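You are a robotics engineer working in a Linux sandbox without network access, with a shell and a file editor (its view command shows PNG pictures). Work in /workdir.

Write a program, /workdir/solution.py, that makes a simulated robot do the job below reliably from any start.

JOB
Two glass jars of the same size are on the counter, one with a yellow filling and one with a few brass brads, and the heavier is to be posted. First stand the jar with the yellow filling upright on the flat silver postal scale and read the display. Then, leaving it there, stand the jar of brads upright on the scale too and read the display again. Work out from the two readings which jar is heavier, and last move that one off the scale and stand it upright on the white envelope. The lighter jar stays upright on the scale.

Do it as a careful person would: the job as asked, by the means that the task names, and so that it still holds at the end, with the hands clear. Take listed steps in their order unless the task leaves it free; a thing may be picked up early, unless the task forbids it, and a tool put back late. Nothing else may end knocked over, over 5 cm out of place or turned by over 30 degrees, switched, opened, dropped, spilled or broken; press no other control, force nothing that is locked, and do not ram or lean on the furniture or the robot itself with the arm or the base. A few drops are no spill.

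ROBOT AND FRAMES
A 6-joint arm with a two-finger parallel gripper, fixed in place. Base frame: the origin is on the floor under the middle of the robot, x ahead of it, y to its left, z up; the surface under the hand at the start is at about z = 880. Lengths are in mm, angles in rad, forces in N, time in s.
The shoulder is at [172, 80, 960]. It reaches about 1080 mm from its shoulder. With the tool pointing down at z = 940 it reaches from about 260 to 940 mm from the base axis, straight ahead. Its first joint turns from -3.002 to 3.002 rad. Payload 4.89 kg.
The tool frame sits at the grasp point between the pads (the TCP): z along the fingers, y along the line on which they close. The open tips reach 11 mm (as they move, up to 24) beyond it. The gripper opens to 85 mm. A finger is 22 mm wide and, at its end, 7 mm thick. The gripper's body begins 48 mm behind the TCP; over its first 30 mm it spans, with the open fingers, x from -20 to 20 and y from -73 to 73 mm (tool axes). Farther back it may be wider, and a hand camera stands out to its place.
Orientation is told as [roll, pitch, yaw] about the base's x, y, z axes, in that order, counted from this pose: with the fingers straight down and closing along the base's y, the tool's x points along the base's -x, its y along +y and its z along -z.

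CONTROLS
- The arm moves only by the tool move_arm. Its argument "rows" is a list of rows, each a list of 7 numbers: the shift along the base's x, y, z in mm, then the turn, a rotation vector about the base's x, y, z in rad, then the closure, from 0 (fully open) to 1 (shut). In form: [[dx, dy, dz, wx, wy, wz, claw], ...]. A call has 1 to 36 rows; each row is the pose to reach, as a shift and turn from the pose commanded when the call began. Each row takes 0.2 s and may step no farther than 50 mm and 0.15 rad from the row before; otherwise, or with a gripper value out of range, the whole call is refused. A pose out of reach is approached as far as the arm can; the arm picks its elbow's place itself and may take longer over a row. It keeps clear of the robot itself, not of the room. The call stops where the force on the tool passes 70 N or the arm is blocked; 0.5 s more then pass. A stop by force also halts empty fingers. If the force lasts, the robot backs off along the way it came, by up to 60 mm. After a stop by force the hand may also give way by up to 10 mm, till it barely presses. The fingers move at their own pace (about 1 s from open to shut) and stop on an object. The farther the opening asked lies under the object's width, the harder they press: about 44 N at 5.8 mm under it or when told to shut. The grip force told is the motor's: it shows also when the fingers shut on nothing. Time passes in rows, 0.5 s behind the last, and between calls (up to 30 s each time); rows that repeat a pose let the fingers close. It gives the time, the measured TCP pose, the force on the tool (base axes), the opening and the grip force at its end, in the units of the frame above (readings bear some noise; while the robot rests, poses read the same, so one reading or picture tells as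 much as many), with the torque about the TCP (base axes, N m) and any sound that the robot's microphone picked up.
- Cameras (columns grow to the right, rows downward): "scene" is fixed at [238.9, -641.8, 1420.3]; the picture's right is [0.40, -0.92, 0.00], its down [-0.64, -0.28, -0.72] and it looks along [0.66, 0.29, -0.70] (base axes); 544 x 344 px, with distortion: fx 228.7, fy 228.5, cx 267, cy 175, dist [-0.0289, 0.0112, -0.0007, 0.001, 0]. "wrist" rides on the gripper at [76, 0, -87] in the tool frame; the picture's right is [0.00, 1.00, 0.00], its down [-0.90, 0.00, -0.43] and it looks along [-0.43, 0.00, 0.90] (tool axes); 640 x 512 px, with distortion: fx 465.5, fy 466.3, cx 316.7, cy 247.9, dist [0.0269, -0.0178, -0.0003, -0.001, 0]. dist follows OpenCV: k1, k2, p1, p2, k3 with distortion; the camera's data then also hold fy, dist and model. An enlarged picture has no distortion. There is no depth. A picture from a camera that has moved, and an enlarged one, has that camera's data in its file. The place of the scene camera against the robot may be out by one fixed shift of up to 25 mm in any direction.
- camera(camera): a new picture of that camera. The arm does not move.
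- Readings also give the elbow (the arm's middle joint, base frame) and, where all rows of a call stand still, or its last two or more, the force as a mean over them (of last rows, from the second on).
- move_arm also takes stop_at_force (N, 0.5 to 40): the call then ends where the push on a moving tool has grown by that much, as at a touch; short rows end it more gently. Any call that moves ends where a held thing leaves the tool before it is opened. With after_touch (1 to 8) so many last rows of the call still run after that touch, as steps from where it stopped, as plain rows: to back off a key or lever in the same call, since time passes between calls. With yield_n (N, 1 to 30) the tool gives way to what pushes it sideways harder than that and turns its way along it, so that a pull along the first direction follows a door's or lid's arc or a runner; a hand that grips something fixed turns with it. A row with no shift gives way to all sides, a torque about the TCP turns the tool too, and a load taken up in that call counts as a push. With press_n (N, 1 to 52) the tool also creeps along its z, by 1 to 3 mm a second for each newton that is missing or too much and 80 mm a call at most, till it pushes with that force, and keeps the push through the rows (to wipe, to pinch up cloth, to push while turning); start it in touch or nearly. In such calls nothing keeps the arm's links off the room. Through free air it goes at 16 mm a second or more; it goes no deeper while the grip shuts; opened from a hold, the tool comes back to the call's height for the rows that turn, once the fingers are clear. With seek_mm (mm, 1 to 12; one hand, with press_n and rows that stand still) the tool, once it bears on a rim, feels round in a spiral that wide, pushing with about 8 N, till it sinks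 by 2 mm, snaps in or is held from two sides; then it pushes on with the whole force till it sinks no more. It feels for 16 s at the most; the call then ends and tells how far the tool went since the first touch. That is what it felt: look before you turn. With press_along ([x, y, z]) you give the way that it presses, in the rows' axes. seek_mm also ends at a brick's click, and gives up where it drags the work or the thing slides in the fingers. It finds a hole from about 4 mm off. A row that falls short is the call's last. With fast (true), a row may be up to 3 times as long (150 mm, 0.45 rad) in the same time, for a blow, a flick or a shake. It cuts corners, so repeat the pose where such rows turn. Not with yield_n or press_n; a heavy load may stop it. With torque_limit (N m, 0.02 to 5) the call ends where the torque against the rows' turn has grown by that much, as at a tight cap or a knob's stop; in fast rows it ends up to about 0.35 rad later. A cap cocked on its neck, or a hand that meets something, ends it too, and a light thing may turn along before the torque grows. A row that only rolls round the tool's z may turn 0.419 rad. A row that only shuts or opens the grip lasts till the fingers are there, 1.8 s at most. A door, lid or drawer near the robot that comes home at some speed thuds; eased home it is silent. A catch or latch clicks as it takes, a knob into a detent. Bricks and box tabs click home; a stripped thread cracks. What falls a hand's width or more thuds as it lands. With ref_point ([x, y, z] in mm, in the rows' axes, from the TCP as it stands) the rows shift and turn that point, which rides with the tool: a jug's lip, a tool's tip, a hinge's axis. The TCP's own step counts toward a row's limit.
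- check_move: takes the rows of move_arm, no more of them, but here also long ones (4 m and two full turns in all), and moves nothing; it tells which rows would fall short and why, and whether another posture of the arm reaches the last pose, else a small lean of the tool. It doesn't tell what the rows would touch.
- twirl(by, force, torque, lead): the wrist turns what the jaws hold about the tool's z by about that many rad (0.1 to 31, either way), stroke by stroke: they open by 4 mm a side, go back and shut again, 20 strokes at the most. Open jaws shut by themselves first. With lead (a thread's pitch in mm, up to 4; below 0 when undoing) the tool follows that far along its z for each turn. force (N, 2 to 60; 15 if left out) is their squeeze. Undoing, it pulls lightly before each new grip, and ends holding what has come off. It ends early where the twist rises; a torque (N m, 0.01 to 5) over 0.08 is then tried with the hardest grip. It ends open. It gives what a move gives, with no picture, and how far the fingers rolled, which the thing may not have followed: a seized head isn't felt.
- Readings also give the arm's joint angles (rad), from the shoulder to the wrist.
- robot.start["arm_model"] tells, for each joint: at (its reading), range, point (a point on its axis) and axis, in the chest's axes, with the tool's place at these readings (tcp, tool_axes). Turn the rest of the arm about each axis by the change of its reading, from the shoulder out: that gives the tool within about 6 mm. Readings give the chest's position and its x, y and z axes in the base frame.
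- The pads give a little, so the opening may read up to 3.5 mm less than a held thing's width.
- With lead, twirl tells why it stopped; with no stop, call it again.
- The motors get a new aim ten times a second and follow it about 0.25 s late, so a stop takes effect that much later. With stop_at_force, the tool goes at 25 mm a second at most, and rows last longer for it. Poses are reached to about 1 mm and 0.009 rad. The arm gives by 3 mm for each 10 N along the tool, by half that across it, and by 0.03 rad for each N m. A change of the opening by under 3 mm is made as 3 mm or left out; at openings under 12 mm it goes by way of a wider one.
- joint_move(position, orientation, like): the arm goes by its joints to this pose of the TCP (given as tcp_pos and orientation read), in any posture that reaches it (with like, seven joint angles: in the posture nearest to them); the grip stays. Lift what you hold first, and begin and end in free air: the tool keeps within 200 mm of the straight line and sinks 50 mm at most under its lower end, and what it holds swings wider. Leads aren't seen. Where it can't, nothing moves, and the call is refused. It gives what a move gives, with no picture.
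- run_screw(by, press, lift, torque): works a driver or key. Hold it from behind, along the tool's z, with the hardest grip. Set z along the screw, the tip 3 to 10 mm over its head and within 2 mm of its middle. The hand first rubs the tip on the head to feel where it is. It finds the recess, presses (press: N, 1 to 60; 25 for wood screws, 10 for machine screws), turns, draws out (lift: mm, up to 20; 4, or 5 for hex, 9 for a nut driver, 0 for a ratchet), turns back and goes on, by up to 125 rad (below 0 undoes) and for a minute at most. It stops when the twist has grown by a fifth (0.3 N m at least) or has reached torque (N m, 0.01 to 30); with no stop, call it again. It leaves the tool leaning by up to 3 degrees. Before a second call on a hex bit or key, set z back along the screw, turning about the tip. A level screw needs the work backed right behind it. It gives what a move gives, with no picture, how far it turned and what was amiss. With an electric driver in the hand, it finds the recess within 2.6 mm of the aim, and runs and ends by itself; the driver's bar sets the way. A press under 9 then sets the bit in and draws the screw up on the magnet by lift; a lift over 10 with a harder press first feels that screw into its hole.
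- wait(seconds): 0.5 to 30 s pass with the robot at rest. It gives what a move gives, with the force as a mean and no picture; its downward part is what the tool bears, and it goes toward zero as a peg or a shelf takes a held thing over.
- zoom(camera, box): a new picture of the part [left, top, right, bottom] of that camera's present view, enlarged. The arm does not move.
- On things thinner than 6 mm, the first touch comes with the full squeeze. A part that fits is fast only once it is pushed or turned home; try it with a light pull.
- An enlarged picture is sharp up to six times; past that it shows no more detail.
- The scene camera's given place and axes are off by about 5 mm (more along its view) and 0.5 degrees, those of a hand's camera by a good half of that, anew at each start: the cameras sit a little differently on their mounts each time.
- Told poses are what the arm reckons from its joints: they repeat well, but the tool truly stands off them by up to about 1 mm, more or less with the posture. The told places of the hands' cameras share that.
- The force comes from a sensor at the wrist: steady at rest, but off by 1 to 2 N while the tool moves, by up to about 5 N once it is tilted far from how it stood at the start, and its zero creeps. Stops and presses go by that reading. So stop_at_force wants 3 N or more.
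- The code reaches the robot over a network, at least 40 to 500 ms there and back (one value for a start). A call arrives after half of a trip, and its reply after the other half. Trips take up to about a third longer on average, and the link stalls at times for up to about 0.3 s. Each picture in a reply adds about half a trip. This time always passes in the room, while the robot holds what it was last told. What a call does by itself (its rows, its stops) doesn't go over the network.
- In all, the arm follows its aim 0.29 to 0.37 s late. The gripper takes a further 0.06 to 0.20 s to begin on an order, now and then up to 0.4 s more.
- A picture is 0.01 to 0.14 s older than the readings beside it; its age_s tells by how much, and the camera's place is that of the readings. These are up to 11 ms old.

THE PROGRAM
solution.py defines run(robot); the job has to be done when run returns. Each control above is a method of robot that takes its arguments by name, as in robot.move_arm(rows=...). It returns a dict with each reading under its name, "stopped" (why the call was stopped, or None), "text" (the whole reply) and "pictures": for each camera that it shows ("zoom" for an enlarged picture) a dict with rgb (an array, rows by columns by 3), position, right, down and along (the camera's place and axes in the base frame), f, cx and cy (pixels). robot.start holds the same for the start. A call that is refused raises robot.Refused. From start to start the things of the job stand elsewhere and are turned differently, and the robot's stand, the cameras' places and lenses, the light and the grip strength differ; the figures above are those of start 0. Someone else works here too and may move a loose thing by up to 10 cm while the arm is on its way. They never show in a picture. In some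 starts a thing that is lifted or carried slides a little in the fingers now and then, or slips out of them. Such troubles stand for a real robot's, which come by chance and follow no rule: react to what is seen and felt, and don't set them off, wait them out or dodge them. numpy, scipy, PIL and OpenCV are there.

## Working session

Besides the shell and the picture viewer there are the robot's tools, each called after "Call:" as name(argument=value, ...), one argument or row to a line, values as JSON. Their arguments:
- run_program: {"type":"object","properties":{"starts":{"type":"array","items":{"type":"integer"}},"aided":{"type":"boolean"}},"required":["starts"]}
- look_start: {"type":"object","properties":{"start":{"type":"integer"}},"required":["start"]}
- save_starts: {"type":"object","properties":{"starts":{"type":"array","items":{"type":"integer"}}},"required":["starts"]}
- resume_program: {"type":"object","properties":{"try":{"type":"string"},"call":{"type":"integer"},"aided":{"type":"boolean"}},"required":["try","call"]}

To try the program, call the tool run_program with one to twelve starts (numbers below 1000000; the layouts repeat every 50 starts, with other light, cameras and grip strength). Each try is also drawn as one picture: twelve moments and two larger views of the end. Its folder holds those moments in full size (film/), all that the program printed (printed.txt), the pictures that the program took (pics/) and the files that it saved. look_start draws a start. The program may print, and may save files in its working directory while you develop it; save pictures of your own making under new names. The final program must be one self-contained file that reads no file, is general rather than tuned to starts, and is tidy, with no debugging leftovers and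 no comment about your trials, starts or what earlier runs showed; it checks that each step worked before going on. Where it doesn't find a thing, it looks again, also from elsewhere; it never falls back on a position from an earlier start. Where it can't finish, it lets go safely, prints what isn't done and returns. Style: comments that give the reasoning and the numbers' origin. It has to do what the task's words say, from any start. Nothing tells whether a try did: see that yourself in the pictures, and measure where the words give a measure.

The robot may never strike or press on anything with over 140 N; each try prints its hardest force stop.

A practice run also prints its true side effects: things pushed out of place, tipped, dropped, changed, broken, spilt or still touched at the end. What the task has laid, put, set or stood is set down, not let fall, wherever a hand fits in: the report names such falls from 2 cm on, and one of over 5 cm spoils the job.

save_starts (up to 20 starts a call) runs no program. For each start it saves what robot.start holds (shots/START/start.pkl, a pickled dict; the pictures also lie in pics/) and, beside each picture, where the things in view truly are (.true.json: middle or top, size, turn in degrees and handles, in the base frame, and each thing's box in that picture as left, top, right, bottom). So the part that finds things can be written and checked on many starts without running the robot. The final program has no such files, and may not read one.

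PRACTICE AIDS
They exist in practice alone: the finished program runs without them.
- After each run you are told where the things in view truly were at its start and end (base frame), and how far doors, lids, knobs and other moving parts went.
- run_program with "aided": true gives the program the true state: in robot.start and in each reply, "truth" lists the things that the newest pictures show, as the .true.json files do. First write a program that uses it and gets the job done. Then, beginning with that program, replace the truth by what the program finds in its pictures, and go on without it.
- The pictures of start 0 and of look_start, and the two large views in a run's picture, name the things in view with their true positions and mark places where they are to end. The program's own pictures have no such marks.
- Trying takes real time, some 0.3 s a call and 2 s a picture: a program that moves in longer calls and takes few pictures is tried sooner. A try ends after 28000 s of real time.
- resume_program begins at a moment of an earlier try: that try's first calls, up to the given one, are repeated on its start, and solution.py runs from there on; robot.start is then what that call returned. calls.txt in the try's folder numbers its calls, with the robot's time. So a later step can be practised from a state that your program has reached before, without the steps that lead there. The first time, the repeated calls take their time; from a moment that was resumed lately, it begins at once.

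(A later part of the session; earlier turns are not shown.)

```bash
cd /workdir; cat dev/p1.py
```

```text
"""Weigh two jars on the postal scale and stand the heavier one on the envelope.

Lengths are in mm, angles in rad, forces in N; all places are in the base frame.
"""
from dataclasses import dataclass

import cv2
import numpy as np
from scipy import ndimage
from scipy.spatial import cKDTree
from scipy.spatial.transform import Rotation

# ---------------------------------------------------------------------------
# Dimensions of the things. Their places always come from the pictures.
# ---------------------------------------------------------------------------
COUNTER_Z = 880.0
JAR_RADIUS, JAR_HEIGHT = 30.0, 86.0          # the height includes the lid
LID_RADIUS, LID_HEIGHT = 25.3, 15.0
FILLING_HEIGHT = 39.0
# Parts of the scale in its own frame: x from the display to the back, y to the left.
PAN_CENTRE, PAN_HALF = (18.0, 0.0), (70.0, 73.0)
DISPLAY_CENTRE = (-86.0, 0.0)
TARE_CENTRE, TARE_RADIUS = (-86.0, -55.0), 8.0


@dataclass(frozen=True)
class Slab:
    """A flat, colourless rectangle that lies on the wooden counter."""
    name: str
    half: tuple      # half its length and half its width
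    top: float       # height of its top face
    corner: float    # this much at either end of a side is not straight


SCALE = Slab("scale", (110.0, 85.0), COUNTER_Z + 18, 18.0)
ENVELOPE = Slab("envelope", (81.0, 57.0), COUNTER_Z + 2, 3.0)
YELLOW, BRADS = "yellow jar", "brad jar"

# Left half of what the hand hides in the wrist picture (px), with 20 px to spare
# for the camera's seat: the open fingers, and the fingers with a jar between them.
HIDDEN_OPEN = [(0, 400), (50, 335), (95, 300), (175, 300), (185, 400), (140, 512), (0, 512)]
HIDDEN_HOLDING = [(0, 395), (95, 380), (140, 290), (190, 275), (215, 200), (270, 165),
                  (320, 160), (320, 512), (0, 512)]

# The display's typeface, one character per mm; a digit's cell is 11 mm wide.
TYPEFACE = """
@@GLYPHS@@"""


# ---------------------------------------------------------------------------
# Geometry
# ---------------------------------------------------------------------------
def turned(points, angle):
    c, s = np.cos(angle), np.sin(angle)
    return np.asarray(points, float) @ np.array([[c, s], [-s, c]])


def at_height(points, z):
    points = np.asarray(points, float)
    return np.concatenate([points, np.broadcast_to(z, points.shape[:-1])[..., None]], -1)


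def distance(a, b):
    return np.linalg.norm(np.asarray(a, float) - b, axis=-1)


def lattice(xs, ys):
    return np.stack(np.meshgrid(xs, ys, indexing="ij"), -1)


def ring(angles):
    return np.stack([np.cos(angles), np.sin(angles)], -1)


@dataclass
class Placed:
    """A slab where a picture shows it."""
    slab: Slab
    xy: np.ndarray
    yaw: float
    seen: float = 0.0        # share of its outline that was in view
    agreed: float = 0.0      # share of that on which the picture has an edge

    def world(self, local):
        return self.xy + turned(local, self.yaw)

    def local(self, points):
        return turned(np.asarray(points, float) - self.xy, -self.yaw)

    def outside(self, points):
        """Distance from the outline, negative inside."""
        over = np.abs(self.local(points)) - self.slab.half
        return np.linalg.norm(np.maximum(over, 0), axis=-1) + np.minimum(over.max(-1), 0)


@dataclass
class Jar:
    xy: np.ndarray
    base: float              # height of what it stands on
    score: float = 0.0       # how much its lid looks like one
    radius: float = LID_RADIUS       # of the lid, as it appears
    kind: str = None

    def level(self, height):
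        """The z at which this height of the jar appears, by the lid's apparent size."""
        return self.base + JAR_HEIGHT - (JAR_HEIGHT - height) * self.radius / LID_RADIUS


# ---------------------------------------------------------------------------
# Seeing
# ---------------------------------------------------------------------------
class View:
    """A picture with its camera model.

    Colours are compared as differences of logarithms: shade and exposure drop out,
    and a colour cast only adds a constant.
    """

    def __init__(self, picture, hidden=None):
        self.position = np.array(picture["position"], float)
        self.axes = np.array([picture[k] for k in ("right", "down", "along")], float)
        self.focal = np.array([picture["f"], picture.get("fy", picture["f"])])
        self.centre = np.array([picture["cx"], picture["cy"]])
        self.dist = picture.get("dist", np.zeros(5))
        self.rgb = np.asarray(picture["rgb"], np.float32)
        # The offset keeps the grain of dark pixels from swinging the logarithm.
        r, g, b = cv2.split(np.log(cv2.GaussianBlur(self.rgb, (0, 0), 0.8) + 12))
        self.light = (r + g + b) / 3
        self.warmth = r - b                       # wood 0.4 to 0.8; paper and steel near 0
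        self.yellow = (g - b) - 1.5 * (r - g)     # near 0 for wood as well as for grey
        self.usable = np.zeros(r.shape, np.float32)
        self.usable[2:-2, 2:-2] = 1
        if hidden is not None:
            half = np.array(hidden, np.int32)
            for side in (half, half * (-1, 1) + (r.shape[1], 0)):
                cv2.fillPoly(self.usable, [side.astype(np.int32)], 0)

    def project(self, points):
        seen = (np.asarray(points, float) - self.position) @ self.axes.T
        # Clipping keeps far-off points from being bent back into the picture.
        x, y = np.moveaxis(np.clip(seen[..., :2] / np.maximum(seen[..., 2:], 1e-3), -1.8, 1.8), -1, 0)
        k1, k2, p1, p2, k3 = self.dist
        rr = x * x + y * y
        radial = 1 + rr * (k1 + rr * (k2 + rr * k3))
        bent = np.stack([x * radial + 2 * p1 * x * y + p2 * (rr + 2 * x * x),
                         y * radial + 2 * p2 * x * y + p1 * (rr + 2 * y * y)], -1)
        return (bent * self.focal + self.centre).astype(np.float32)

    def sample(self, points, *images):
        """Which of the 3-D points are in view, then each image's values there."""
        pixels = self.project(points)
        shape = pixels.shape[:-1]
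        pixels = pixels.reshape(-1, shape[-1], 2)
        values = [cv2.remap(image, pixels, None, cv2.INTER_LINEAR, borderMode=cv2.BORDER_REPLICATE)
                  .reshape(shape) for image in (self.usable, *images)]
        return (values[0] > 0.99, *values[1:])

    def plane(self, z, step):
        """A lattice on the part of the level z that is in view and within reach."""
        coarse = lattice(np.arange(-1000, 1001, 10), np.arange(-1000, 1001, 10))
        inside = coarse[self.sample(at_height(coarse, z))[0] & (distance(coarse, 0) < 1000)]
        if len(inside) == 0:
            return None
        low, high = inside.min(0) - 10, inside.max(0) + 10
        return lattice(np.arange(low[0], high[0], step), np.arange(low[1], high[1], step))

    def blot_out(self, jar):
        """Take the pixels that show this jar out of use."""
        rim = jar.xy + (JAR_RADIUS + 4) * ring(np.linspace(0, 2 * np.pi, 24))
        pixels = self.project([at_height(rim, jar.base + height) for height in (0, JAR_HEIGHT)])
        cv2.fillConvexPoly(self.usable, cv2.convexHull(pixels.reshape(-1, 2).astype(np.int32)), 0)

    def pixel_size(self, z):
        """Millimetres that a pixel in the picture's middle covers on the level z."""
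        return (self.position[2] - z) / max(-self.axes[2, 2], 0.5) / self.focal[0]


def slopes(image, visible, step, blur):
    """Gradient per mm of an image on a lattice; zero where it is out of view."""
    visible = ndimage.binary_erosion(visible, iterations=int(2 * blur) + 1)
    smooth = cv2.GaussianBlur(image, (0, 0), blur)
    return [np.float32(part * visible) for part in np.gradient(smooth, step)]


def correlate(image, kernel):
    return cv2.filter2D(np.float32(image), -1, np.float32(kernel), borderType=cv2.BORDER_CONSTANT)


def peaks(score, least, apart, most):
    """Indices of the best local maxima, best first."""
    found = np.argwhere((score == ndimage.maximum_filter(score, apart)) & (score > least))
    return sorted(map(tuple, found), key=lambda index: -score[index])[:most]


def outline(slab):
    """Points every 3 mm on the straight parts of a slab's edge, with outward normals."""
    points, normals = [], []
    for axis in (0, 1):
        reach = slab.half[1 - axis] - slab.corner
        along = np.linspace(-reach, reach, int(2 * reach / 3))[:, None] * np.eye(2)[1 - axis]
        for normal in (np.eye(2)[axis], -np.eye(2)[axis]):
            points.append(along + normal * slab.half[axis])
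            normals.append(np.broadcast_to(normal, along.shape))
    return np.concatenate(points), np.concatenate(normals)


def edge_offsets(view, points, normals, z, reach, either_way):
    """For each point: is it in view, where on its normal is the edge, and how steep?

    A slab's edge is a step up in warmth. A lid may stand before anything, so
    for it (either_way) any step in warmth or in light counts.
    """
    step = 0.5
    blur = max(view.pixel_size(z), 0.6) / step
    offsets = np.arange(-reach - 2, reach + 2.01, step)
    line = points[:, None] + offsets[:, None] * normals[:, None]
    visible, *profiles = view.sample(at_height(line, z), view.warmth, view.light)
    warmth, light = (ndimage.gaussian_filter1d(p, blur, axis=1, order=1) / step for p in profiles)
    steep = np.hypot(warmth, light) if either_way else warmth
    best = np.argmax(steep * np.exp(-(offsets / (1.5 * reach)) ** 2), axis=1)
    return visible.all(1), offsets[best], steep[np.arange(len(best)), best]


def robust_fit(matrix, offsets, counts, stiffness, tolerance):
    """Least squares that disregards outliers; what the data leave open stays zero."""
    weights = counts.astype(float)
    for width in (4 * tolerance, 2 * tolerance, tolerance, tolerance):
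        normal = matrix.T @ (weights[:, None] * matrix) + np.diag(stiffness)
        solution = np.linalg.solve(normal, matrix.T @ (weights * offsets))
        misses = offsets - matrix @ solution
        weights = counts / (1 + (misses / width) ** 2) ** 2
    return solution, counts & (np.abs(misses) < tolerance)


def fit_slab(view, guess):
    """Draw a roughly placed slab onto the picture's edges."""
    slab, xy, yaw, size = guess.slab, guess.xy, guess.yaw, 1.0
    shape, outward = outline(slab)
    tolerance = max(2.0, view.pixel_size(slab.top))
    for reach in (10, 6, 4):
        spokes, normals = turned(shape * size, yaw), turned(outward, yaw)
        visible, offsets, steep = edge_offsets(view, xy + spokes, normals, slab.top, reach, False)
        # Unknowns: shift, turn and size, as an error in the camera's height shows as size.
        matrix = np.column_stack([normals, (turned(spokes, np.pi / 2) * normals).sum(1),
                                  (spokes * normals).sum(1)])
        # Even under glare the step is about 0.15, spread over some three pixels.
        edge = visible & (steep > 0.04 / tolerance)
        change, agreed = robust_fit(matrix, offsets, edge, [0.1, 0.1, 1e3, 4e4], tolerance)
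        xy, yaw, size = xy + change[:2], yaw + change[2], size + change[3]
    right_size = abs(size - 1) < 0.08
    return Placed(slab, xy, yaw, visible.mean(), right_size * agreed.sum() / max(visible.sum(), 1))


def slab_candidates(view, slab):
    """Places where warmth rises outward along much of the slab's outline."""
    step = 3.0      # with turns of 3 degrees, no point of the outline is over 3 mm off
    grid = view.plane(slab.top, step)
    if grid is None:
        return []
    visible, warmth = view.sample(at_height(grid, slab.top), view.warmth)
    gx, gy = slopes(warmth, visible, step, 1.0)
    strength = np.maximum(np.hypot(gx, gy), 0.02)     # all clear edges count alike
    shape, outward = outline(slab)
    span = int(np.hypot(*slab.half) / step) + 2
    yaws, scores = np.radians(np.arange(-90, 90, 3)), []
    for yaw in yaws:
        kernel = np.zeros((2 * span + 1, 2 * span + 1, 2))
        cells = np.round(turned(shape, yaw) / step).astype(int) + span
        np.add.at(kernel, tuple(cells.T), turned(outward, yaw) / len(shape))
        scores.append(correlate(gx / strength, kernel[..., 0]) + correlate(gy / strength, kernel[..., 1]))
    scores = np.array(scores)
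    return [fit_slab(view, Placed(slab, grid[i, j], yaws[scores[:, i, j].argmax()]))
            for i, j in peaks(scores.max(0), 0.3, 15, 5)]


def tare_contrast(view, scale):
    """How much darker than its surroundings the place of the tare button is."""
    circle = ring(np.linspace(0, 2 * np.pi, 24, endpoint=False))
    centres = TARE_CENTRE + lattice(np.arange(-4, 5, 2), np.arange(-4, 5, 2)).reshape(-1, 1, 2)
    (_, inner), (visible, outer) = (
        view.sample(at_height(scale.world(centres + radius * circle), SCALE.top), view.light)
        for radius in (0.7 * TARE_RADIUS, 1.6 * TARE_RADIUS))
    return np.max(np.percentile(outer - inner, 25, axis=1) * visible.all(1))


def is_blank(view, sheet):
    """Is the sheet's whole face bright and far less warm than the wood around it?"""
    face = lattice(*(np.linspace(-0.9, 0.9, 16) * half for half in sheet.slab.half))
    visible, warmth, light = view.sample(at_height(sheet.world(face), sheet.slab.top), view.warmth, view.light)
    points, normals = outline(sheet.slab)
    beside, wood = view.sample(at_height(sheet.world(points + 8 * normals), COUNTER_Z), view.warmth)
    white = (warmth < min(0.45, 0.6 * np.median(wood[beside]))) & (light > np.median(view.light))
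    return white[visible].mean() > 0.9


def find_slab(view, slab):
    """The best find of the scale or the envelope, or None."""
    finds = []
    for find in slab_candidates(view, slab):
        # With two thirds of the outline in view, three sides fix place and turn.
        if find.seen < 0.65 or find.agreed < 0.7:
            continue
        if slab is SCALE:
            # The dark button tells the scale from other steel, and its front from its back.
            find = max(find, Placed(slab, find.xy, find.yaw + np.pi, find.seen, find.agreed),
                       key=lambda way: tare_contrast(view, way))
            if tare_contrast(view, find) < 0.2:
                continue
        else:
            if find.agreed < 0.83 or not is_blank(view, find):
                continue
        finds.append(find)
    return max(finds, key=lambda find: find.seen * find.agreed, default=None)


def fit_lid(view, xy, radius, z):
    """Centre and radius of a lid's top, and the share of its rim that shows as an edge."""
    normals = ring(np.linspace(0, 2 * np.pi, 72, endpoint=False))
    matrix = np.column_stack([normals, np.ones(len(normals))])
    tolerance = max(0.8, 0.7 * view.pixel_size(z))
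    for reach in (3, 2):
        visible, offsets, steep = edge_offsets(view, xy + radius * normals, normals, z, reach, True)
        change, agreed = robust_fit(matrix, offsets, visible & (steep > 0.025), [0.1, 0.1, 1], tolerance)
        xy, radius = xy + change[:2], radius + change[2]
    return xy, radius, agreed.mean()


def hides(jar, view, points, radius, heights):
    """Which 3-D points lie behind discs of that radius at those heights of the jar?"""
    hidden = False
    for height in heights:
        share = (jar.level(height) - points[..., 2:]) / (view.position[2] - points[..., 2:])
        crossing = (points + share * (view.position - points))[..., :2]
        hidden = hidden | (distance(crossing, jar.xy) < radius * jar.radius / LID_RADIUS)
    return hidden


def jar_kind(view, jar, jars):
    """Tell the jars apart by how much of the filling's space looks yellow.

    Brass is yellow too, but the brads fill only spots. None: too little shows
    past the lids, or the share is neither high nor low.
    """
    disc = lattice(np.arange(-25, 25.1, 2), np.arange(-25, 25.1, 2))
    disc = jar.xy + disc[distance(disc, 0) < 25] * jar.radius / LID_RADIUS
    filling = np.array([at_height(disc, jar.level(height)) for height in np.linspace(10, FILLING_HEIGHT, 5)])
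    visible, yellow = view.sample(filling, view.yellow)
    visible &= ~hides(jar, view, filling, LID_RADIUS + 2, (JAR_HEIGHT, JAR_HEIGHT - LID_HEIGHT))
    for other in jars:
        if other is not jar:
            visible &= ~hides(other, view, filling, JAR_RADIUS + 4, np.linspace(FILLING_HEIGHT, JAR_HEIGHT, 4))
    if visible.mean() < 0.12:
        return None
    # The steel lid serves as the grey that cancels the colour cast.
    grey = np.median(view.sample(at_height(disc, jar.base + JAR_HEIGHT), view.yellow)[1])
    share = np.mean(yellow[visible] - grey > 0.1)
    jar.dbg = (visible.mean(), share, np.mean(yellow[visible] - grey > 0.15), np.median(yellow[visible] - grey))  #DBG
    return YELLOW if share > 0.8 else BRADS if share < 0.5 else None


def find_jars(view, scale, known=()):
    """Upright jars, best first, by their lids: smooth grey discs of the right size.

    Known jars count as being in the way even where their lids are out of view.
    """
    jars = []
    for base in (COUNTER_Z, SCALE.top) if scale else (COUNTER_Z,):
        z = base + JAR_HEIGHT
        step = float(np.clip(1.2 * view.pixel_size(z), 1.0, 2.5))
        grid = view.plane(z, step)
        if grid is None:
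            continue
        visible, warmth, light = view.sample(at_height(grid, z), view.warmth, view.light)
        # Squaring the gradient as a complex number keeps its line and drops its sign.
        edges = sum((gx + 1j * gy) ** 2 for gx, gy in
                    (slopes(image, visible, step, 1.0) for image in (warmth, light)))
        edges /= np.abs(edges) + 0.02 ** 2
        span = np.arange(-int(30 / step), int(30 / step) + 1) * step
        spot = span[:, None] + 1j * span
        face = np.abs(spot) < 0.8 * LID_RADIUS
        face = face / face.sum()
        # From close by, 7 mm of error in the camera's height change the radius by 1.2 mm.
        radii, rims = LID_RADIUS + np.array([-1.2, 0, 1.2]), []
        for radius in radii:
            rim = np.exp(-((np.abs(spot) - radius) / step) ** 2)
            rim = rim / rim.sum() * np.exp(2j * np.angle(spot))
            rims.append(correlate(edges.real, rim.real) + correlate(edges.imag, rim.imag))
        rims = np.array(rims)
        score = rims.max(0) - 0.6 * correlate(np.abs(edges), face)
        score[np.abs(correlate(warmth, face)) > 0.4] = 0
        for i, j in peaks(score, 0.42, int(20 / step), 6):
            xy, radius, agreed = fit_lid(view, grid[i, j], radii[rims[:, i, j].argmax()], z)
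            on_scale = scale is not None and scale.outside(xy) < 0
            if agreed > 0.55 and abs(radius - LID_RADIUS) < 2.5 and on_scale == (base > COUNTER_Z):
                jars.append(Jar(xy, base, score[i, j], radius))
    kept = []
    for jar in sorted(jars, key=lambda jar: -jar.score):
        if all(distance(jar.xy, other.xy) > 1.7 * JAR_RADIUS for other in kept):
            kept.append(jar)
    for jar in kept:
        others = [other for other in known if distance(other.xy, jar.xy) > JAR_RADIUS]
        jar.kind = jar_kind(view, jar, kept + others)
    return kept


def find_clutter(view, slabs, jars):
    """Points of the counter's level that show neither bare wood nor a thing of the job."""
    for jar in jars:
        view.blot_out(jar)
    grid = view.plane(COUNTER_Z, 4.0)
    visible, warmth, yellow = view.sample(at_height(grid, COUNTER_Z), view.warmth, view.yellow)
    gap = np.min([slab.outside(grid) for slab in slabs], axis=0)
    wood = visible & (gap > 12) & (gap < 40)      # mostly bare: it gives the wood's colour
    if wood.sum() < 300:
        return np.empty((0, 2))
    odd = np.hypot(warmth - np.median(warmth[wood]), yellow - np.median(yellow[wood])) > 0.3
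    # Opening drops the joints between the planks and other streaks under 12 mm.
    return grid[ndimage.binary_opening(odd & visible & (gap > 12), np.ones((3, 3)))]


def glyph_templates(pixels_per_mm):
    rows = [row.strip("|").split("|") for row in TYPEFACE.strip().split("\n")]
    cells = [cell for block in (rows[:20], rows[20:]) for cell in zip(*block)]
    images = [np.float32([[" .+*#".index(c) for c in row] for row in cell]) for cell in cells]
    return [cv2.resize(image, None, fx=pixels_per_mm, fy=pixels_per_mm) for image in images]


def read_display(view, scale):
    """The grams on the display, or None if any sign is in doubt."""
    fine = 3                                    # pixels per mm
    *digits, unit = glyph_templates(fine)
    pitch, unit_gap = 11.1 * fine, 17.0 * fine  # digit to digit; last digit to the "g"
    best = None
    for size in np.arange(0.8, 1.16, 0.025):    # the text is scaled to fit its window
        face = lattice(-np.arange(-20, 20, 1 / fine), -np.arange(-48, 48, 1 / fine)) * size
        _, grey = view.sample(at_height(scale.world(DISPLAY_CENTRE + face), SCALE.top), view.light)
        # Ink is what is darker than its surroundings and narrower than 5 mm.
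        disc = cv2.getStructuringElement(cv2.MORPH_ELLIPSE, (5 * fine, 5 * fine))
        ink = 1 - np.exp(-cv2.morphologyEx(grey, cv2.MORPH_BLACKHAT, disc))
        matches = np.array([cv2.matchTemplate(ink, glyph, cv2.TM_CCOEFF_NORMED) for glyph in (*digits, unit)])
        matches = ndimage.maximum_filter(matches, (1, 3, 5))
        # The text ends in a digit, a blank and the "g"; that pair fixes its place and size.
        gap = int(unit_gap)
        pair = matches[:10, :, :-gap].max(0) + matches[10, :, gap:]
        if best is None or pair.max() > best[0]:
            best = (pair.max(), *np.unravel_index(pair.argmax(), pair.shape), matches, ink)
    quality, row, last, matches, ink = best
    text, inked = "", []
    for column in np.arange(last, -1, -pitch).round().astype(int):
        inked.append(ink[row + 2 * fine:row + 14 * fine, column + 3 * fine:column + 9 * fine].mean())
        if inked[-1] < 0.35 * inked[0]:
            break
        second, first = np.sort(matches[:10, row, column])[-2:]
        if quality < 1.6 or first < 0.8 or first - second < 0.03:
            return None
        text = str(matches[:10, row, column].argmax()) + text
    return int(text) if text else None
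```

```bash
cd /workdir; cat dev/p2.py; cat dev/build.py; cat dev/lg.sh
```

```text
# ---------------------------------------------------------------------------
# Moving
# ---------------------------------------------------------------------------
OPEN, SHUT = 0.0, 1.0
GRIP_HEIGHT = 52.0      # TCP over a jar's base: pads on the glass, lid clear of the linkage
HOVER_HEIGHT = 135.0    # the finger tips (24 mm at most) then pass 25 mm over the lids
CLEARANCE = 8.0         # jars are carried this low, so that one that slips stays upright
SURVEY_Z = 1290.0       # over the tallest machine's lever; the picture spans some 700 mm
FINGERS_HALF = (14.0, 66.0)     # what the fingers take up at the height of a lid
MARGIN = 8.0            # room wanted around the jar and the fingers
BRINK = 11.0            # a jar that reaches this far over the scale would land on it
SEARCH = ((0, -130), (0, 130), (-90, 0), (90, 0), (0, -350), (0, 400), (0, 800))
# Two places on the pan, 79 mm apart. The first jar goes to the back, so the second need not
# pass it; they stand in a row across the line on which the fingers close.
PLACES = {YELLOW: np.add(PAN_CENTRE, (35, 18)), BRADS: np.add(PAN_CENTRE, (-35, -18))}


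class Setback(Exception):
    """A step went wrong; it can be tried again after a fresh look."""


class Failure(Exception):
    """The job can't go on."""


class Arm:
    """The arm, with its fingers always straight down."""

    def __init__(self, robot):
        self.robot, self.state = robot, robot.start
        self.claw, self.yaw = OPEN, robot.start["orientation"][2]
        self.camera_error = None        # of its told place, in axes that turn with the hand

    @property
    def position(self):
        return np.array(self.state["tcp_pos"], float)

    @property
    def load(self):
        """Downward force on the hand; its zero creeps, so only changes count."""
        return -self.state.get("mean force", self.state["ft_force"])[2]

    def grips_glass(self):
        """The pads give by up to 3.5 mm; a grip on the lid alone reads 9 mm less."""
        return -4 < self.state["finger_gap"] - 2 * JAR_RADIUS < 2

    def move(self, *points, yaw=None, step=40.0, guard=None):
        """Go straight from point to point; a guard (N) stops at a touch. True if nothing stopped it."""
        self.yaw = self.yaw if yaw is None else yaw
        turn = (Rotation.from_euler("z", self.yaw)
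                * Rotation.from_euler("xyz", self.state["orientation"]).inv()).as_rotvec()
        shifts = [np.zeros(3)]
        for point in points:
            shift = point - self.position
            count = np.ceil(max(distance(shift, shifts[-1]) / step, distance(turn, 0) / 0.12, 1))
            shifts.extend(np.linspace(shifts[-1], shift, int(min(count, 32)) + 1)[1:])
        turns = np.linspace(np.zeros(3), turn, len(shifts))
        rows = np.column_stack([shifts, turns, np.full(len(shifts), self.claw)])[1:].tolist()
        if guard is None:
            self.state = self.robot.move_arm(rows=rows)
        else:       # rows at rest make the reply hold a mean force
            self.state = self.robot.move_arm(rows=rows + rows[-1:] * 3, stop_at_force=guard)
        return not self.state["stopped"]

    def travel(self, goal, yaw):
        """Take the empty hand up, across and down."""
        top = max(self.position[2], goal[2])
        for point, heading in ((at_height(self.position[:2], top), self.yaw),
                               (at_height(goal[:2], top), yaw), (goal, yaw)):
            there = distance(point, self.position) < 2 and heading == self.yaw
            if not there and not self.move(point, yaw=heading):
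                raise Setback(f"the arm was stopped on its way ({self.state['stopped']})")

    def set_claw(self, claw):
        self.claw = claw
        self.state = self.robot.move_arm(rows=[[0.0] * 6 + [claw]] * 3)

    def look(self):
        picture = self.robot.camera(camera="wrist")["pictures"]["wrist"]
        view = View(picture, HIDDEN_OPEN if self.claw == OPEN else HIDDEN_HOLDING)
        if self.camera_error is not None:
            view.position -= at_height(turned(self.camera_error[:2], self.yaw), self.camera_error[2])
        return view


def best_way(start, goal, crowding):
    """Cost and bend of the best way with one bend; crowded stretches count as longer."""
    span = np.arange(-150, 151, 15)
    offsets = lattice(span, span).reshape(-1, 2)
    bends = (start + goal) / 2 + offsets
    share = np.linspace(0, 1, 25)[:, None, None]
    cost = 1e-3 * distance(offsets, 0)      # of equal ways, the one with its bend halfway
    for end in (start, goal):
        cost = cost + distance(bends, end) * (1 + crowding(bends + share * (end - bends)).mean(0))
    return cost.min(), bends[cost.argmin()]


def other_than(kind):
    return BRADS if kind == YELLOW else YELLOW


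# ---------------------------------------------------------------------------
# The job
# ---------------------------------------------------------------------------
class Job:
    def __init__(self, robot):
        self.arm = Arm(robot)
        self.slabs, self.jars, self.clutter = {}, {}, None
        self.least_load = None          # under this, the jar no longer hangs in the hand
        self.step = "finding the things"
        # The fixed camera is too coarse to work from, but it tells where to look first.
        hint = find_slab(View(robot.start["pictures"]["scene"]), SCALE)
        self.middle = hint.xy if hint else np.array([550.0, self.arm.position[1]])

    @property
    def scale(self):
        return self.slabs[SCALE]

    @property
    def square_yaw(self):
        """The hand's yaw at which the fingers close across the scale."""
        return (self.scale.yaw + np.pi / 2) % np.pi - np.pi / 2

    # ---- Looking ----------------------------------------------------------
    def name_jars(self, finds):
        """Which of the lids found is which jar? None while that is in doubt.

        A jar that stands where it was left keeps its name. A lid in a new place counts
        once two pictures put it there: a circle at any other height shifts between them.
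        """
        def stayed(find, kind):
            return kind in self.jars and distance(find.xy, self.jars[kind].xy) < 15

        def kinds_at(find):
            return [again.kind for again in finds if distance(find.xy, again.xy) < 6]

        def evidence(find, kind):
            kinds = kinds_at(find)
            return 3 * stayed(find, kind) + np.sign(kinds.count(kind) - kinds.count(other_than(kind)))

        sure = [find for find in finds if stayed(find, YELLOW) or stayed(find, BRADS) or len(kinds_at(find)) > 1]
        pairs = [(evidence(a, YELLOW) + evidence(b, BRADS) + 0.1 * (a.score + b.score), a, b)
                 for a in sure for b in sure if distance(a.xy, b.xy) > 1.7 * JAR_RADIUS]
        weight, yellow, brads = max(pairs, key=lambda pair: pair[0], default=(0, None, None))
        return {YELLOW: yellow, BRADS: brads} if weight > 1 else None

    def survey(self):
        """Find all four things afresh from high up, from more and more places if need be."""
        slabs, finds, views = {SCALE: None, ENVELOPE: None}, [], []
        last_seen = [thing.xy - self.middle for thing in (*self.jars.values(), *self.slabs.values())]
        for offset in ((0, 0), *last_seen, *SEARCH):
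            # The camera looks ahead: it has a spot in plain view from 90 mm short of it.
            self.arm.travel(at_height(self.middle + offset - (90, 0), SURVEY_Z), 0.0)
            view = self.arm.look()
            views.append(view)
            slabs[SCALE] = slabs[SCALE] or find_slab(view, SCALE)
            seen = find_jars(view, slabs[SCALE] or self.slabs.get(SCALE), self.jars.values())
            finds += seen
            for jar in finds:
                view.blot_out(jar)
            slabs[ENVELOPE] = slabs[ENVELOPE] or find_slab(view, ENVELOPE)
            found = [slab for slab in slabs.values() if slab]
            jars = self.name_jars(finds)
            LOG("survey", self.arm.state["time"], self.arm.position, [(s.slab.name, s.xy.round(1), round(s.yaw, 2), round(s.seen, 2), round(s.agreed, 2)) for s in found], [(j.xy.round(1), j.base, j.kind, round(float(j.score), 2)) for j in seen])  #DBG
            if found and not self.slabs:
                self.middle = np.mean([slab.xy for slab in found], axis=0)
            if len(found) == 2 and jars:
                self.slabs, self.jars = slabs, jars
                self.middle = np.mean([slab.xy for slab in found], axis=0)
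                self.clutter = cKDTree(np.concatenate([find_clutter(view, found, jars.values()) for view in views]))
                return
        missing = [slab.name for slab in slabs if not slabs[slab]] + ([] if jars else ["two upright jars"])
        raise Failure(f"I can't find the {' or the '.join(missing)}")

    def sight(self, kind, yaw):
        """Hover over a jar and measure its place from there. Returns the view."""
        jar = self.jars[kind]
        self.arm.travel(at_height(jar.xy, jar.base + HOVER_HEIGHT), yaw)
        view = self.arm.look()
        finds = find_jars(view, self.scale, [self.jars[other_than(kind)]])
        near = [find for find in finds if distance(find.xy, jar.xy) < JAR_RADIUS]
        LOG("sight", self.arm.state["time"], kind, jar.xy.round(1), [(j.xy.round(1), j.base, j.kind, round(float(j.score), 2), round(j.radius, 1)) for j in finds])  #DBG
        if not near:
            raise Setback(f"the {kind} is no longer where it was")
        if near[0].kind == other_than(kind):
            self.jars = {kind: self.jars[other_than(kind)], other_than(kind): near[0]}
            raise Setback("from close by, this is the other jar")
        self.jars[kind] = near[0]
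        return view

    def calibrate(self, kind):
        """Measure how far the camera sits off its told place, by looking at a lid from two sides.

        The lid's apparent size gives its distance, and so the error in height.
        The rest of the error turns with the hand, while the lid stays.
        """
        lids = []
        for yaw in (0.0, -np.pi / 2):
            camera, jar = self.sight(kind, yaw).position, self.jars[kind]
            ray = at_height(jar.xy, jar.base + JAR_HEIGHT) - camera
            lids.append(camera + ray * LID_RADIUS / jar.radius - (0, 0, jar.base + JAR_HEIGHT))
        level = np.linalg.solve(turned(np.eye(2), -np.pi / 2).T - np.eye(2), (lids[1] - lids[0])[:2])
        if distance(level, 0) > 14:         # far more than a camera's seat allows
            raise Setback(f"the {kind} moved between two pictures")
        self.arm.camera_error = at_height(level, (lids[0][2] + lids[1][2]) / 2)
        LOG("camera error", self.arm.camera_error.round(1), lids)  #DBG

    def confirm_scale(self):
        """With a jar in the hand, check and refine the scale's place on the edges in view."""
        view = self.arm.look()
        for jar in self.jars.values():
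            view.blot_out(jar)
        fit = fit_slab(view, self.scale)
        LOG("confirm", round(fit.seen, 2), round(fit.agreed, 2), (fit.xy - self.scale.xy).round(1), round(fit.yaw - self.scale.yaw, 3), tare_contrast(view, fit))  #DBG
        if fit.seen > 0.05 and fit.agreed < 0.5:
            raise Setback("the scale is no longer where it was")

    def weigh(self):
        """Read the display until two pictures from different places agree."""
        readings = []
        for offset, height in (((0, 0), 142), ((60, -30), 162), ((30, 30), 162), ((0, -40), 190)) * 2:
            over = self.scale.world(np.add(DISPLAY_CENTRE, offset))
            self.arm.travel(at_height(over, SCALE.top + height), self.square_yaw)
            grams = read_display(self.arm.look(), self.scale)
            LOG("read", grams)  #DBG
            if grams is not None and grams in readings:
                return grams
            readings.append(grams)
        raise Setback("I can't read the display")

    # ---- Planning ---------------------------------------------------------
    def room_for_hand(self, points, kind, yaw):
        """Gap between the other jar and this one, with the fingers on it, at these points."""
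        offset = turned(self.jars[other_than(kind)].xy - points, -yaw)
        to_fingers = distance(np.maximum(np.abs(offset) - FINGERS_HALF, 0), 0)
        return np.minimum(to_fingers, distance(offset, 0) - JAR_RADIUS) - JAR_RADIUS

    def crowding(self, kind, on_scale):
        """A function that tells how many mm of the wanted room are lacking at points."""
        def lack(points):
            room = [self.room_for_hand(points, kind, yaw) for yaw in (self.arm.yaw, self.square_yaw)]
            if on_scale:
                room.append(distance(self.scale.local(points), TARE_CENTRE) - TARE_RADIUS - JAR_RADIUS)
                room.append(-self.scale.outside(points) - JAR_RADIUS / 2)
            else:
                room.append(self.scale.outside(points) - JAR_RADIUS)
                room.append(self.clutter.query(points, distance_upper_bound=100)[0] - JAR_RADIUS)
            return np.maximum(MARGIN - np.min(room, axis=0), 0)
        return lack

    def crossing(self, x, side):
        """Three places for a jar on a line across the scale's side: beside, on the brink, upon.

        Only the sides will do: there the fingers keep a slipped jar from tilting off the edge.
        """
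        return [self.scale.world((x, side * (SCALE.half[1] + out)))
                for out in (JAR_RADIUS + MARGIN, JAR_RADIUS - BRINK, -JAR_RADIUS)]

    def best_crossing(self, kind, counter_end, scale_end):
        def cost(places):
            beside, _, upon = places
            return (best_way(counter_end, beside, self.crowding(kind, False))[0]
                    + best_way(upon, scale_end, self.crowding(kind, True))[0])

        along = PAN_CENTRE[0] + np.linspace(-0.6, 0.6, 8) * PAN_HALF[0]
        return min((self.crossing(x, side) for x in along for side in (-1, 1)), key=cost)

    # ---- Handling ---------------------------------------------------------
    def pick_up(self, kind):
        arm = self.arm
        # The least turn of the hand that keeps the fingers off the other jar.
        yaw = max(self.square_yaw + np.radians([0, -30, 30, -60, 60, -90]),
                  key=lambda yaw: min(self.room_for_hand(self.jars[kind].xy, kind, yaw), 5))
        self.sight(kind, yaw)
        if distance(self.jars[kind].xy, arm.position[:2]) > 8:
            self.sight(kind, yaw)           # the camera is calibrated for a lid right below
        jar = self.jars[kind]
        if not arm.move(at_height(jar.xy, jar.base + GRIP_HEIGHT), guard=6):
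            raise Setback("the fingers met something on their way down")
        self.least_load = arm.load + 0.8    # half a jar's weight
        arm.set_claw(SHUT)
        if not arm.grips_glass():
            raise Setback(f"the fingers missed the {kind}")
        self.shift(kind, (jar.xy, jar.base))

    def shift(self, kind, *stops, yaw=None):
        """Move the held jar by stops (place, level under it); check that it still hangs in the hand."""
        arm = self.arm
        points = [at_height(xy, level + CLEARANCE + GRIP_HEIGHT) for xy, level in stops]
        arrived = arm.move(*points, yaw=yaw, step=25, guard=5)
        self.jars[kind].xy = arm.position[:2]
        LOG("shift", arm.state["time"], arm.position, round(arm.load - self.least_load, 2), arm.state["finger_gap"], (arm.state["stopped"] or "")[:40])  #DBG
        if not (arrived and arm.grips_glass() and arm.load > self.least_load):
            raise Setback(f"the {kind} slipped or met something")

    def follow(self, kind, goal, level):
        start = self.jars[kind].xy
        bend = best_way(start, goal, self.crowding(kind, level == SCALE.top))[1]
        self.shift(kind, (bend, level), (goal, level))

    def carry(self, kind, slab):
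        """Carry the held jar to its place on the slab, as low as it can go.

        Beside the scale's edge it has to be 18 mm higher, so it does not pause there.
        """
        jar = self.jars[kind]
        goal = self.scale.world(PLACES[kind]) if slab is SCALE else self.slabs[slab].xy
        if slab is SCALE and jar.base != SCALE.top:
            beside, _, upon = self.best_crossing(kind, jar.xy, goal)
            self.follow(kind, beside, COUNTER_Z)
            if abs(self.arm.yaw - self.square_yaw) > 0.1:
                self.shift(kind, (beside, COUNTER_Z), yaw=self.square_yaw)
            self.confirm_scale()
            self.shift(kind, (beside, SCALE.top), (upon, SCALE.top))
            self.confirm_scale()
        elif slab is not SCALE and jar.base == SCALE.top:
            beside, brink, upon = self.best_crossing(kind, goal, jar.xy)
            self.follow(kind, upon, SCALE.top)
            self.shift(kind, (brink, SCALE.top), yaw=self.square_yaw)
            self.shift(kind, (beside, SCALE.top), (beside, slab.top))
        self.follow(kind, goal, slab.top)

    def leave_edge(self):
        """A jar let go on the scale's edge would topple: first slide it onto or off the scale."""
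        arm = self.arm
        overlap = JAR_RADIUS - self.scale.outside(arm.position[:2])
        if not -3 < overlap < 1.5 * JAR_RADIUS:
            return
        x, y = self.scale.local(arm.position[:2])
        beside, _, upon = self.crossing(x, np.sign(y))
        # A jar that has sunk to its lid, or barely overlaps, is not up on the scale.
        for xy in (upon, beside) if arm.grips_glass() and overlap > BRINK / 2 else (beside,):
            LOG("EDGE", overlap, arm.position, xy, arm.state["finger_gap"])  #DBG
            if arm.move(at_height(xy, arm.position[2] + 1), step=10, guard=8):
                return

    def put_down(self, kind):
        """Lower the jar until something bears it, open, and lift the hand clear."""
        arm = self.arm
        if arm.state["finger_gap"] > LID_RADIUS:
            self.leave_edge()
            xy = arm.position[:2]
            level = SCALE.top if self.scale.outside(xy) < 0 else COUNTER_Z
            # 4 mm of overtravel make sure of the touch. A stop in mid air is only sensor noise.
            for _ in range(3):
                arm.move(at_height(xy, level + GRIP_HEIGHT - 4), step=2, guard=3.5)
                LOG("lower", arm.position, arm.load, (arm.state["stopped"] or "")[:50])  #DBG
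                if arm.position[2] < level + GRIP_HEIGHT + 3 or arm.load < self.least_load:
                    break
            self.jars[kind] = Jar(xy, level)
        arm.set_claw(OPEN)
        arm.move(at_height(arm.position[:2], SCALE.top + HOVER_HEIGHT))

    def stands_on(self, kind, slab):
        jar = self.jars[kind]
        if slab is SCALE:       # with its base on the pan, bar 5 mm for the measuring error
            room = PAN_HALF - np.abs(self.scale.local(jar.xy) - PAN_CENTRE)
            return room.min() > JAR_RADIUS - 5
        return self.slabs[slab].outside(jar.xy) < -JAR_RADIUS - 5

    def arrange(self, layout):
        """Stand each jar on its slab, in that order, and return the display's reading then.

        Every round begins with a look, so it also checks the round before and
        notices what someone else has moved.
        """
        for _ in range(20):
            try:
                self.survey()
                kind = next((kind for kind in layout if not self.stands_on(kind, layout[kind])), None)
                if kind is None:
                    return self.weigh()
                if self.arm.camera_error is None:
                    self.calibrate(kind)
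                    continue
                try:
                    self.pick_up(kind)
                    self.carry(kind, layout[kind])
                finally:
                    if self.arm.claw == SHUT:
                        self.put_down(kind)
            except Setback as setback:
                print(f"Once more: {setback}.")
                LOG("SETBACK", setback)  #DBG
        raise Failure("it keeps going wrong")

    def do(self):
        self.step = "weighing the yellow jar"
        first = self.arrange({YELLOW: SCALE})
        self.step = "weighing both jars"
        second = self.arrange({YELLOW: SCALE, BRADS: SCALE})
        grams = {YELLOW: first, BRADS: second - first}
        heavier = max(grams, key=grams.get)
        lighter = other_than(heavier)
        print(f"The display read {first} g, then {second} g: the {heavier} is the heavier "
              f"({grams[heavier]} g against {grams[lighter]} g).")
        self.step = f"standing the {heavier} on the envelope"
        last = self.arrange({lighter: SCALE, heavier: ENVELOPE})
        print(f"Done: the {heavier} is on the envelope; the scale shows {last} g.")


def run(robot):
    job = Job(robot)
    try:
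        job.do()
    except (Failure, robot.Refused) as trouble:
        print(f"Not done: {job.step}, and what follows it, because {trouble}.")
    job.arm.move(at_height(job.arm.position[:2], SURVEY_Z))
import os,sys
s=open('dev/p1.py').read().replace('@@GLYPHS@@',open('dev/glyphs.txt').read())
open('dev/per.py','w').write(s)
s+=open('dev/p2.py').read()
if 'final' in sys.argv: s=''.join(l for l in s.splitlines(True) if '#DBG' not in l)
else: s+='''

def LOG(*a):
    with open("log.txt", "a") as f:
        print(*a, file=f)
'''
open('solution.py','w').write(s)
#!/bin/bash
sed -E "s/array\(//g; s/np\.float(64|32)\(([-0-9.e]+)\)/\2/g; s/\]\)/]/g; s/ +/ /g; s/ jar//g; s/'//g; s/envelope/env/g" $1/log.txt
```

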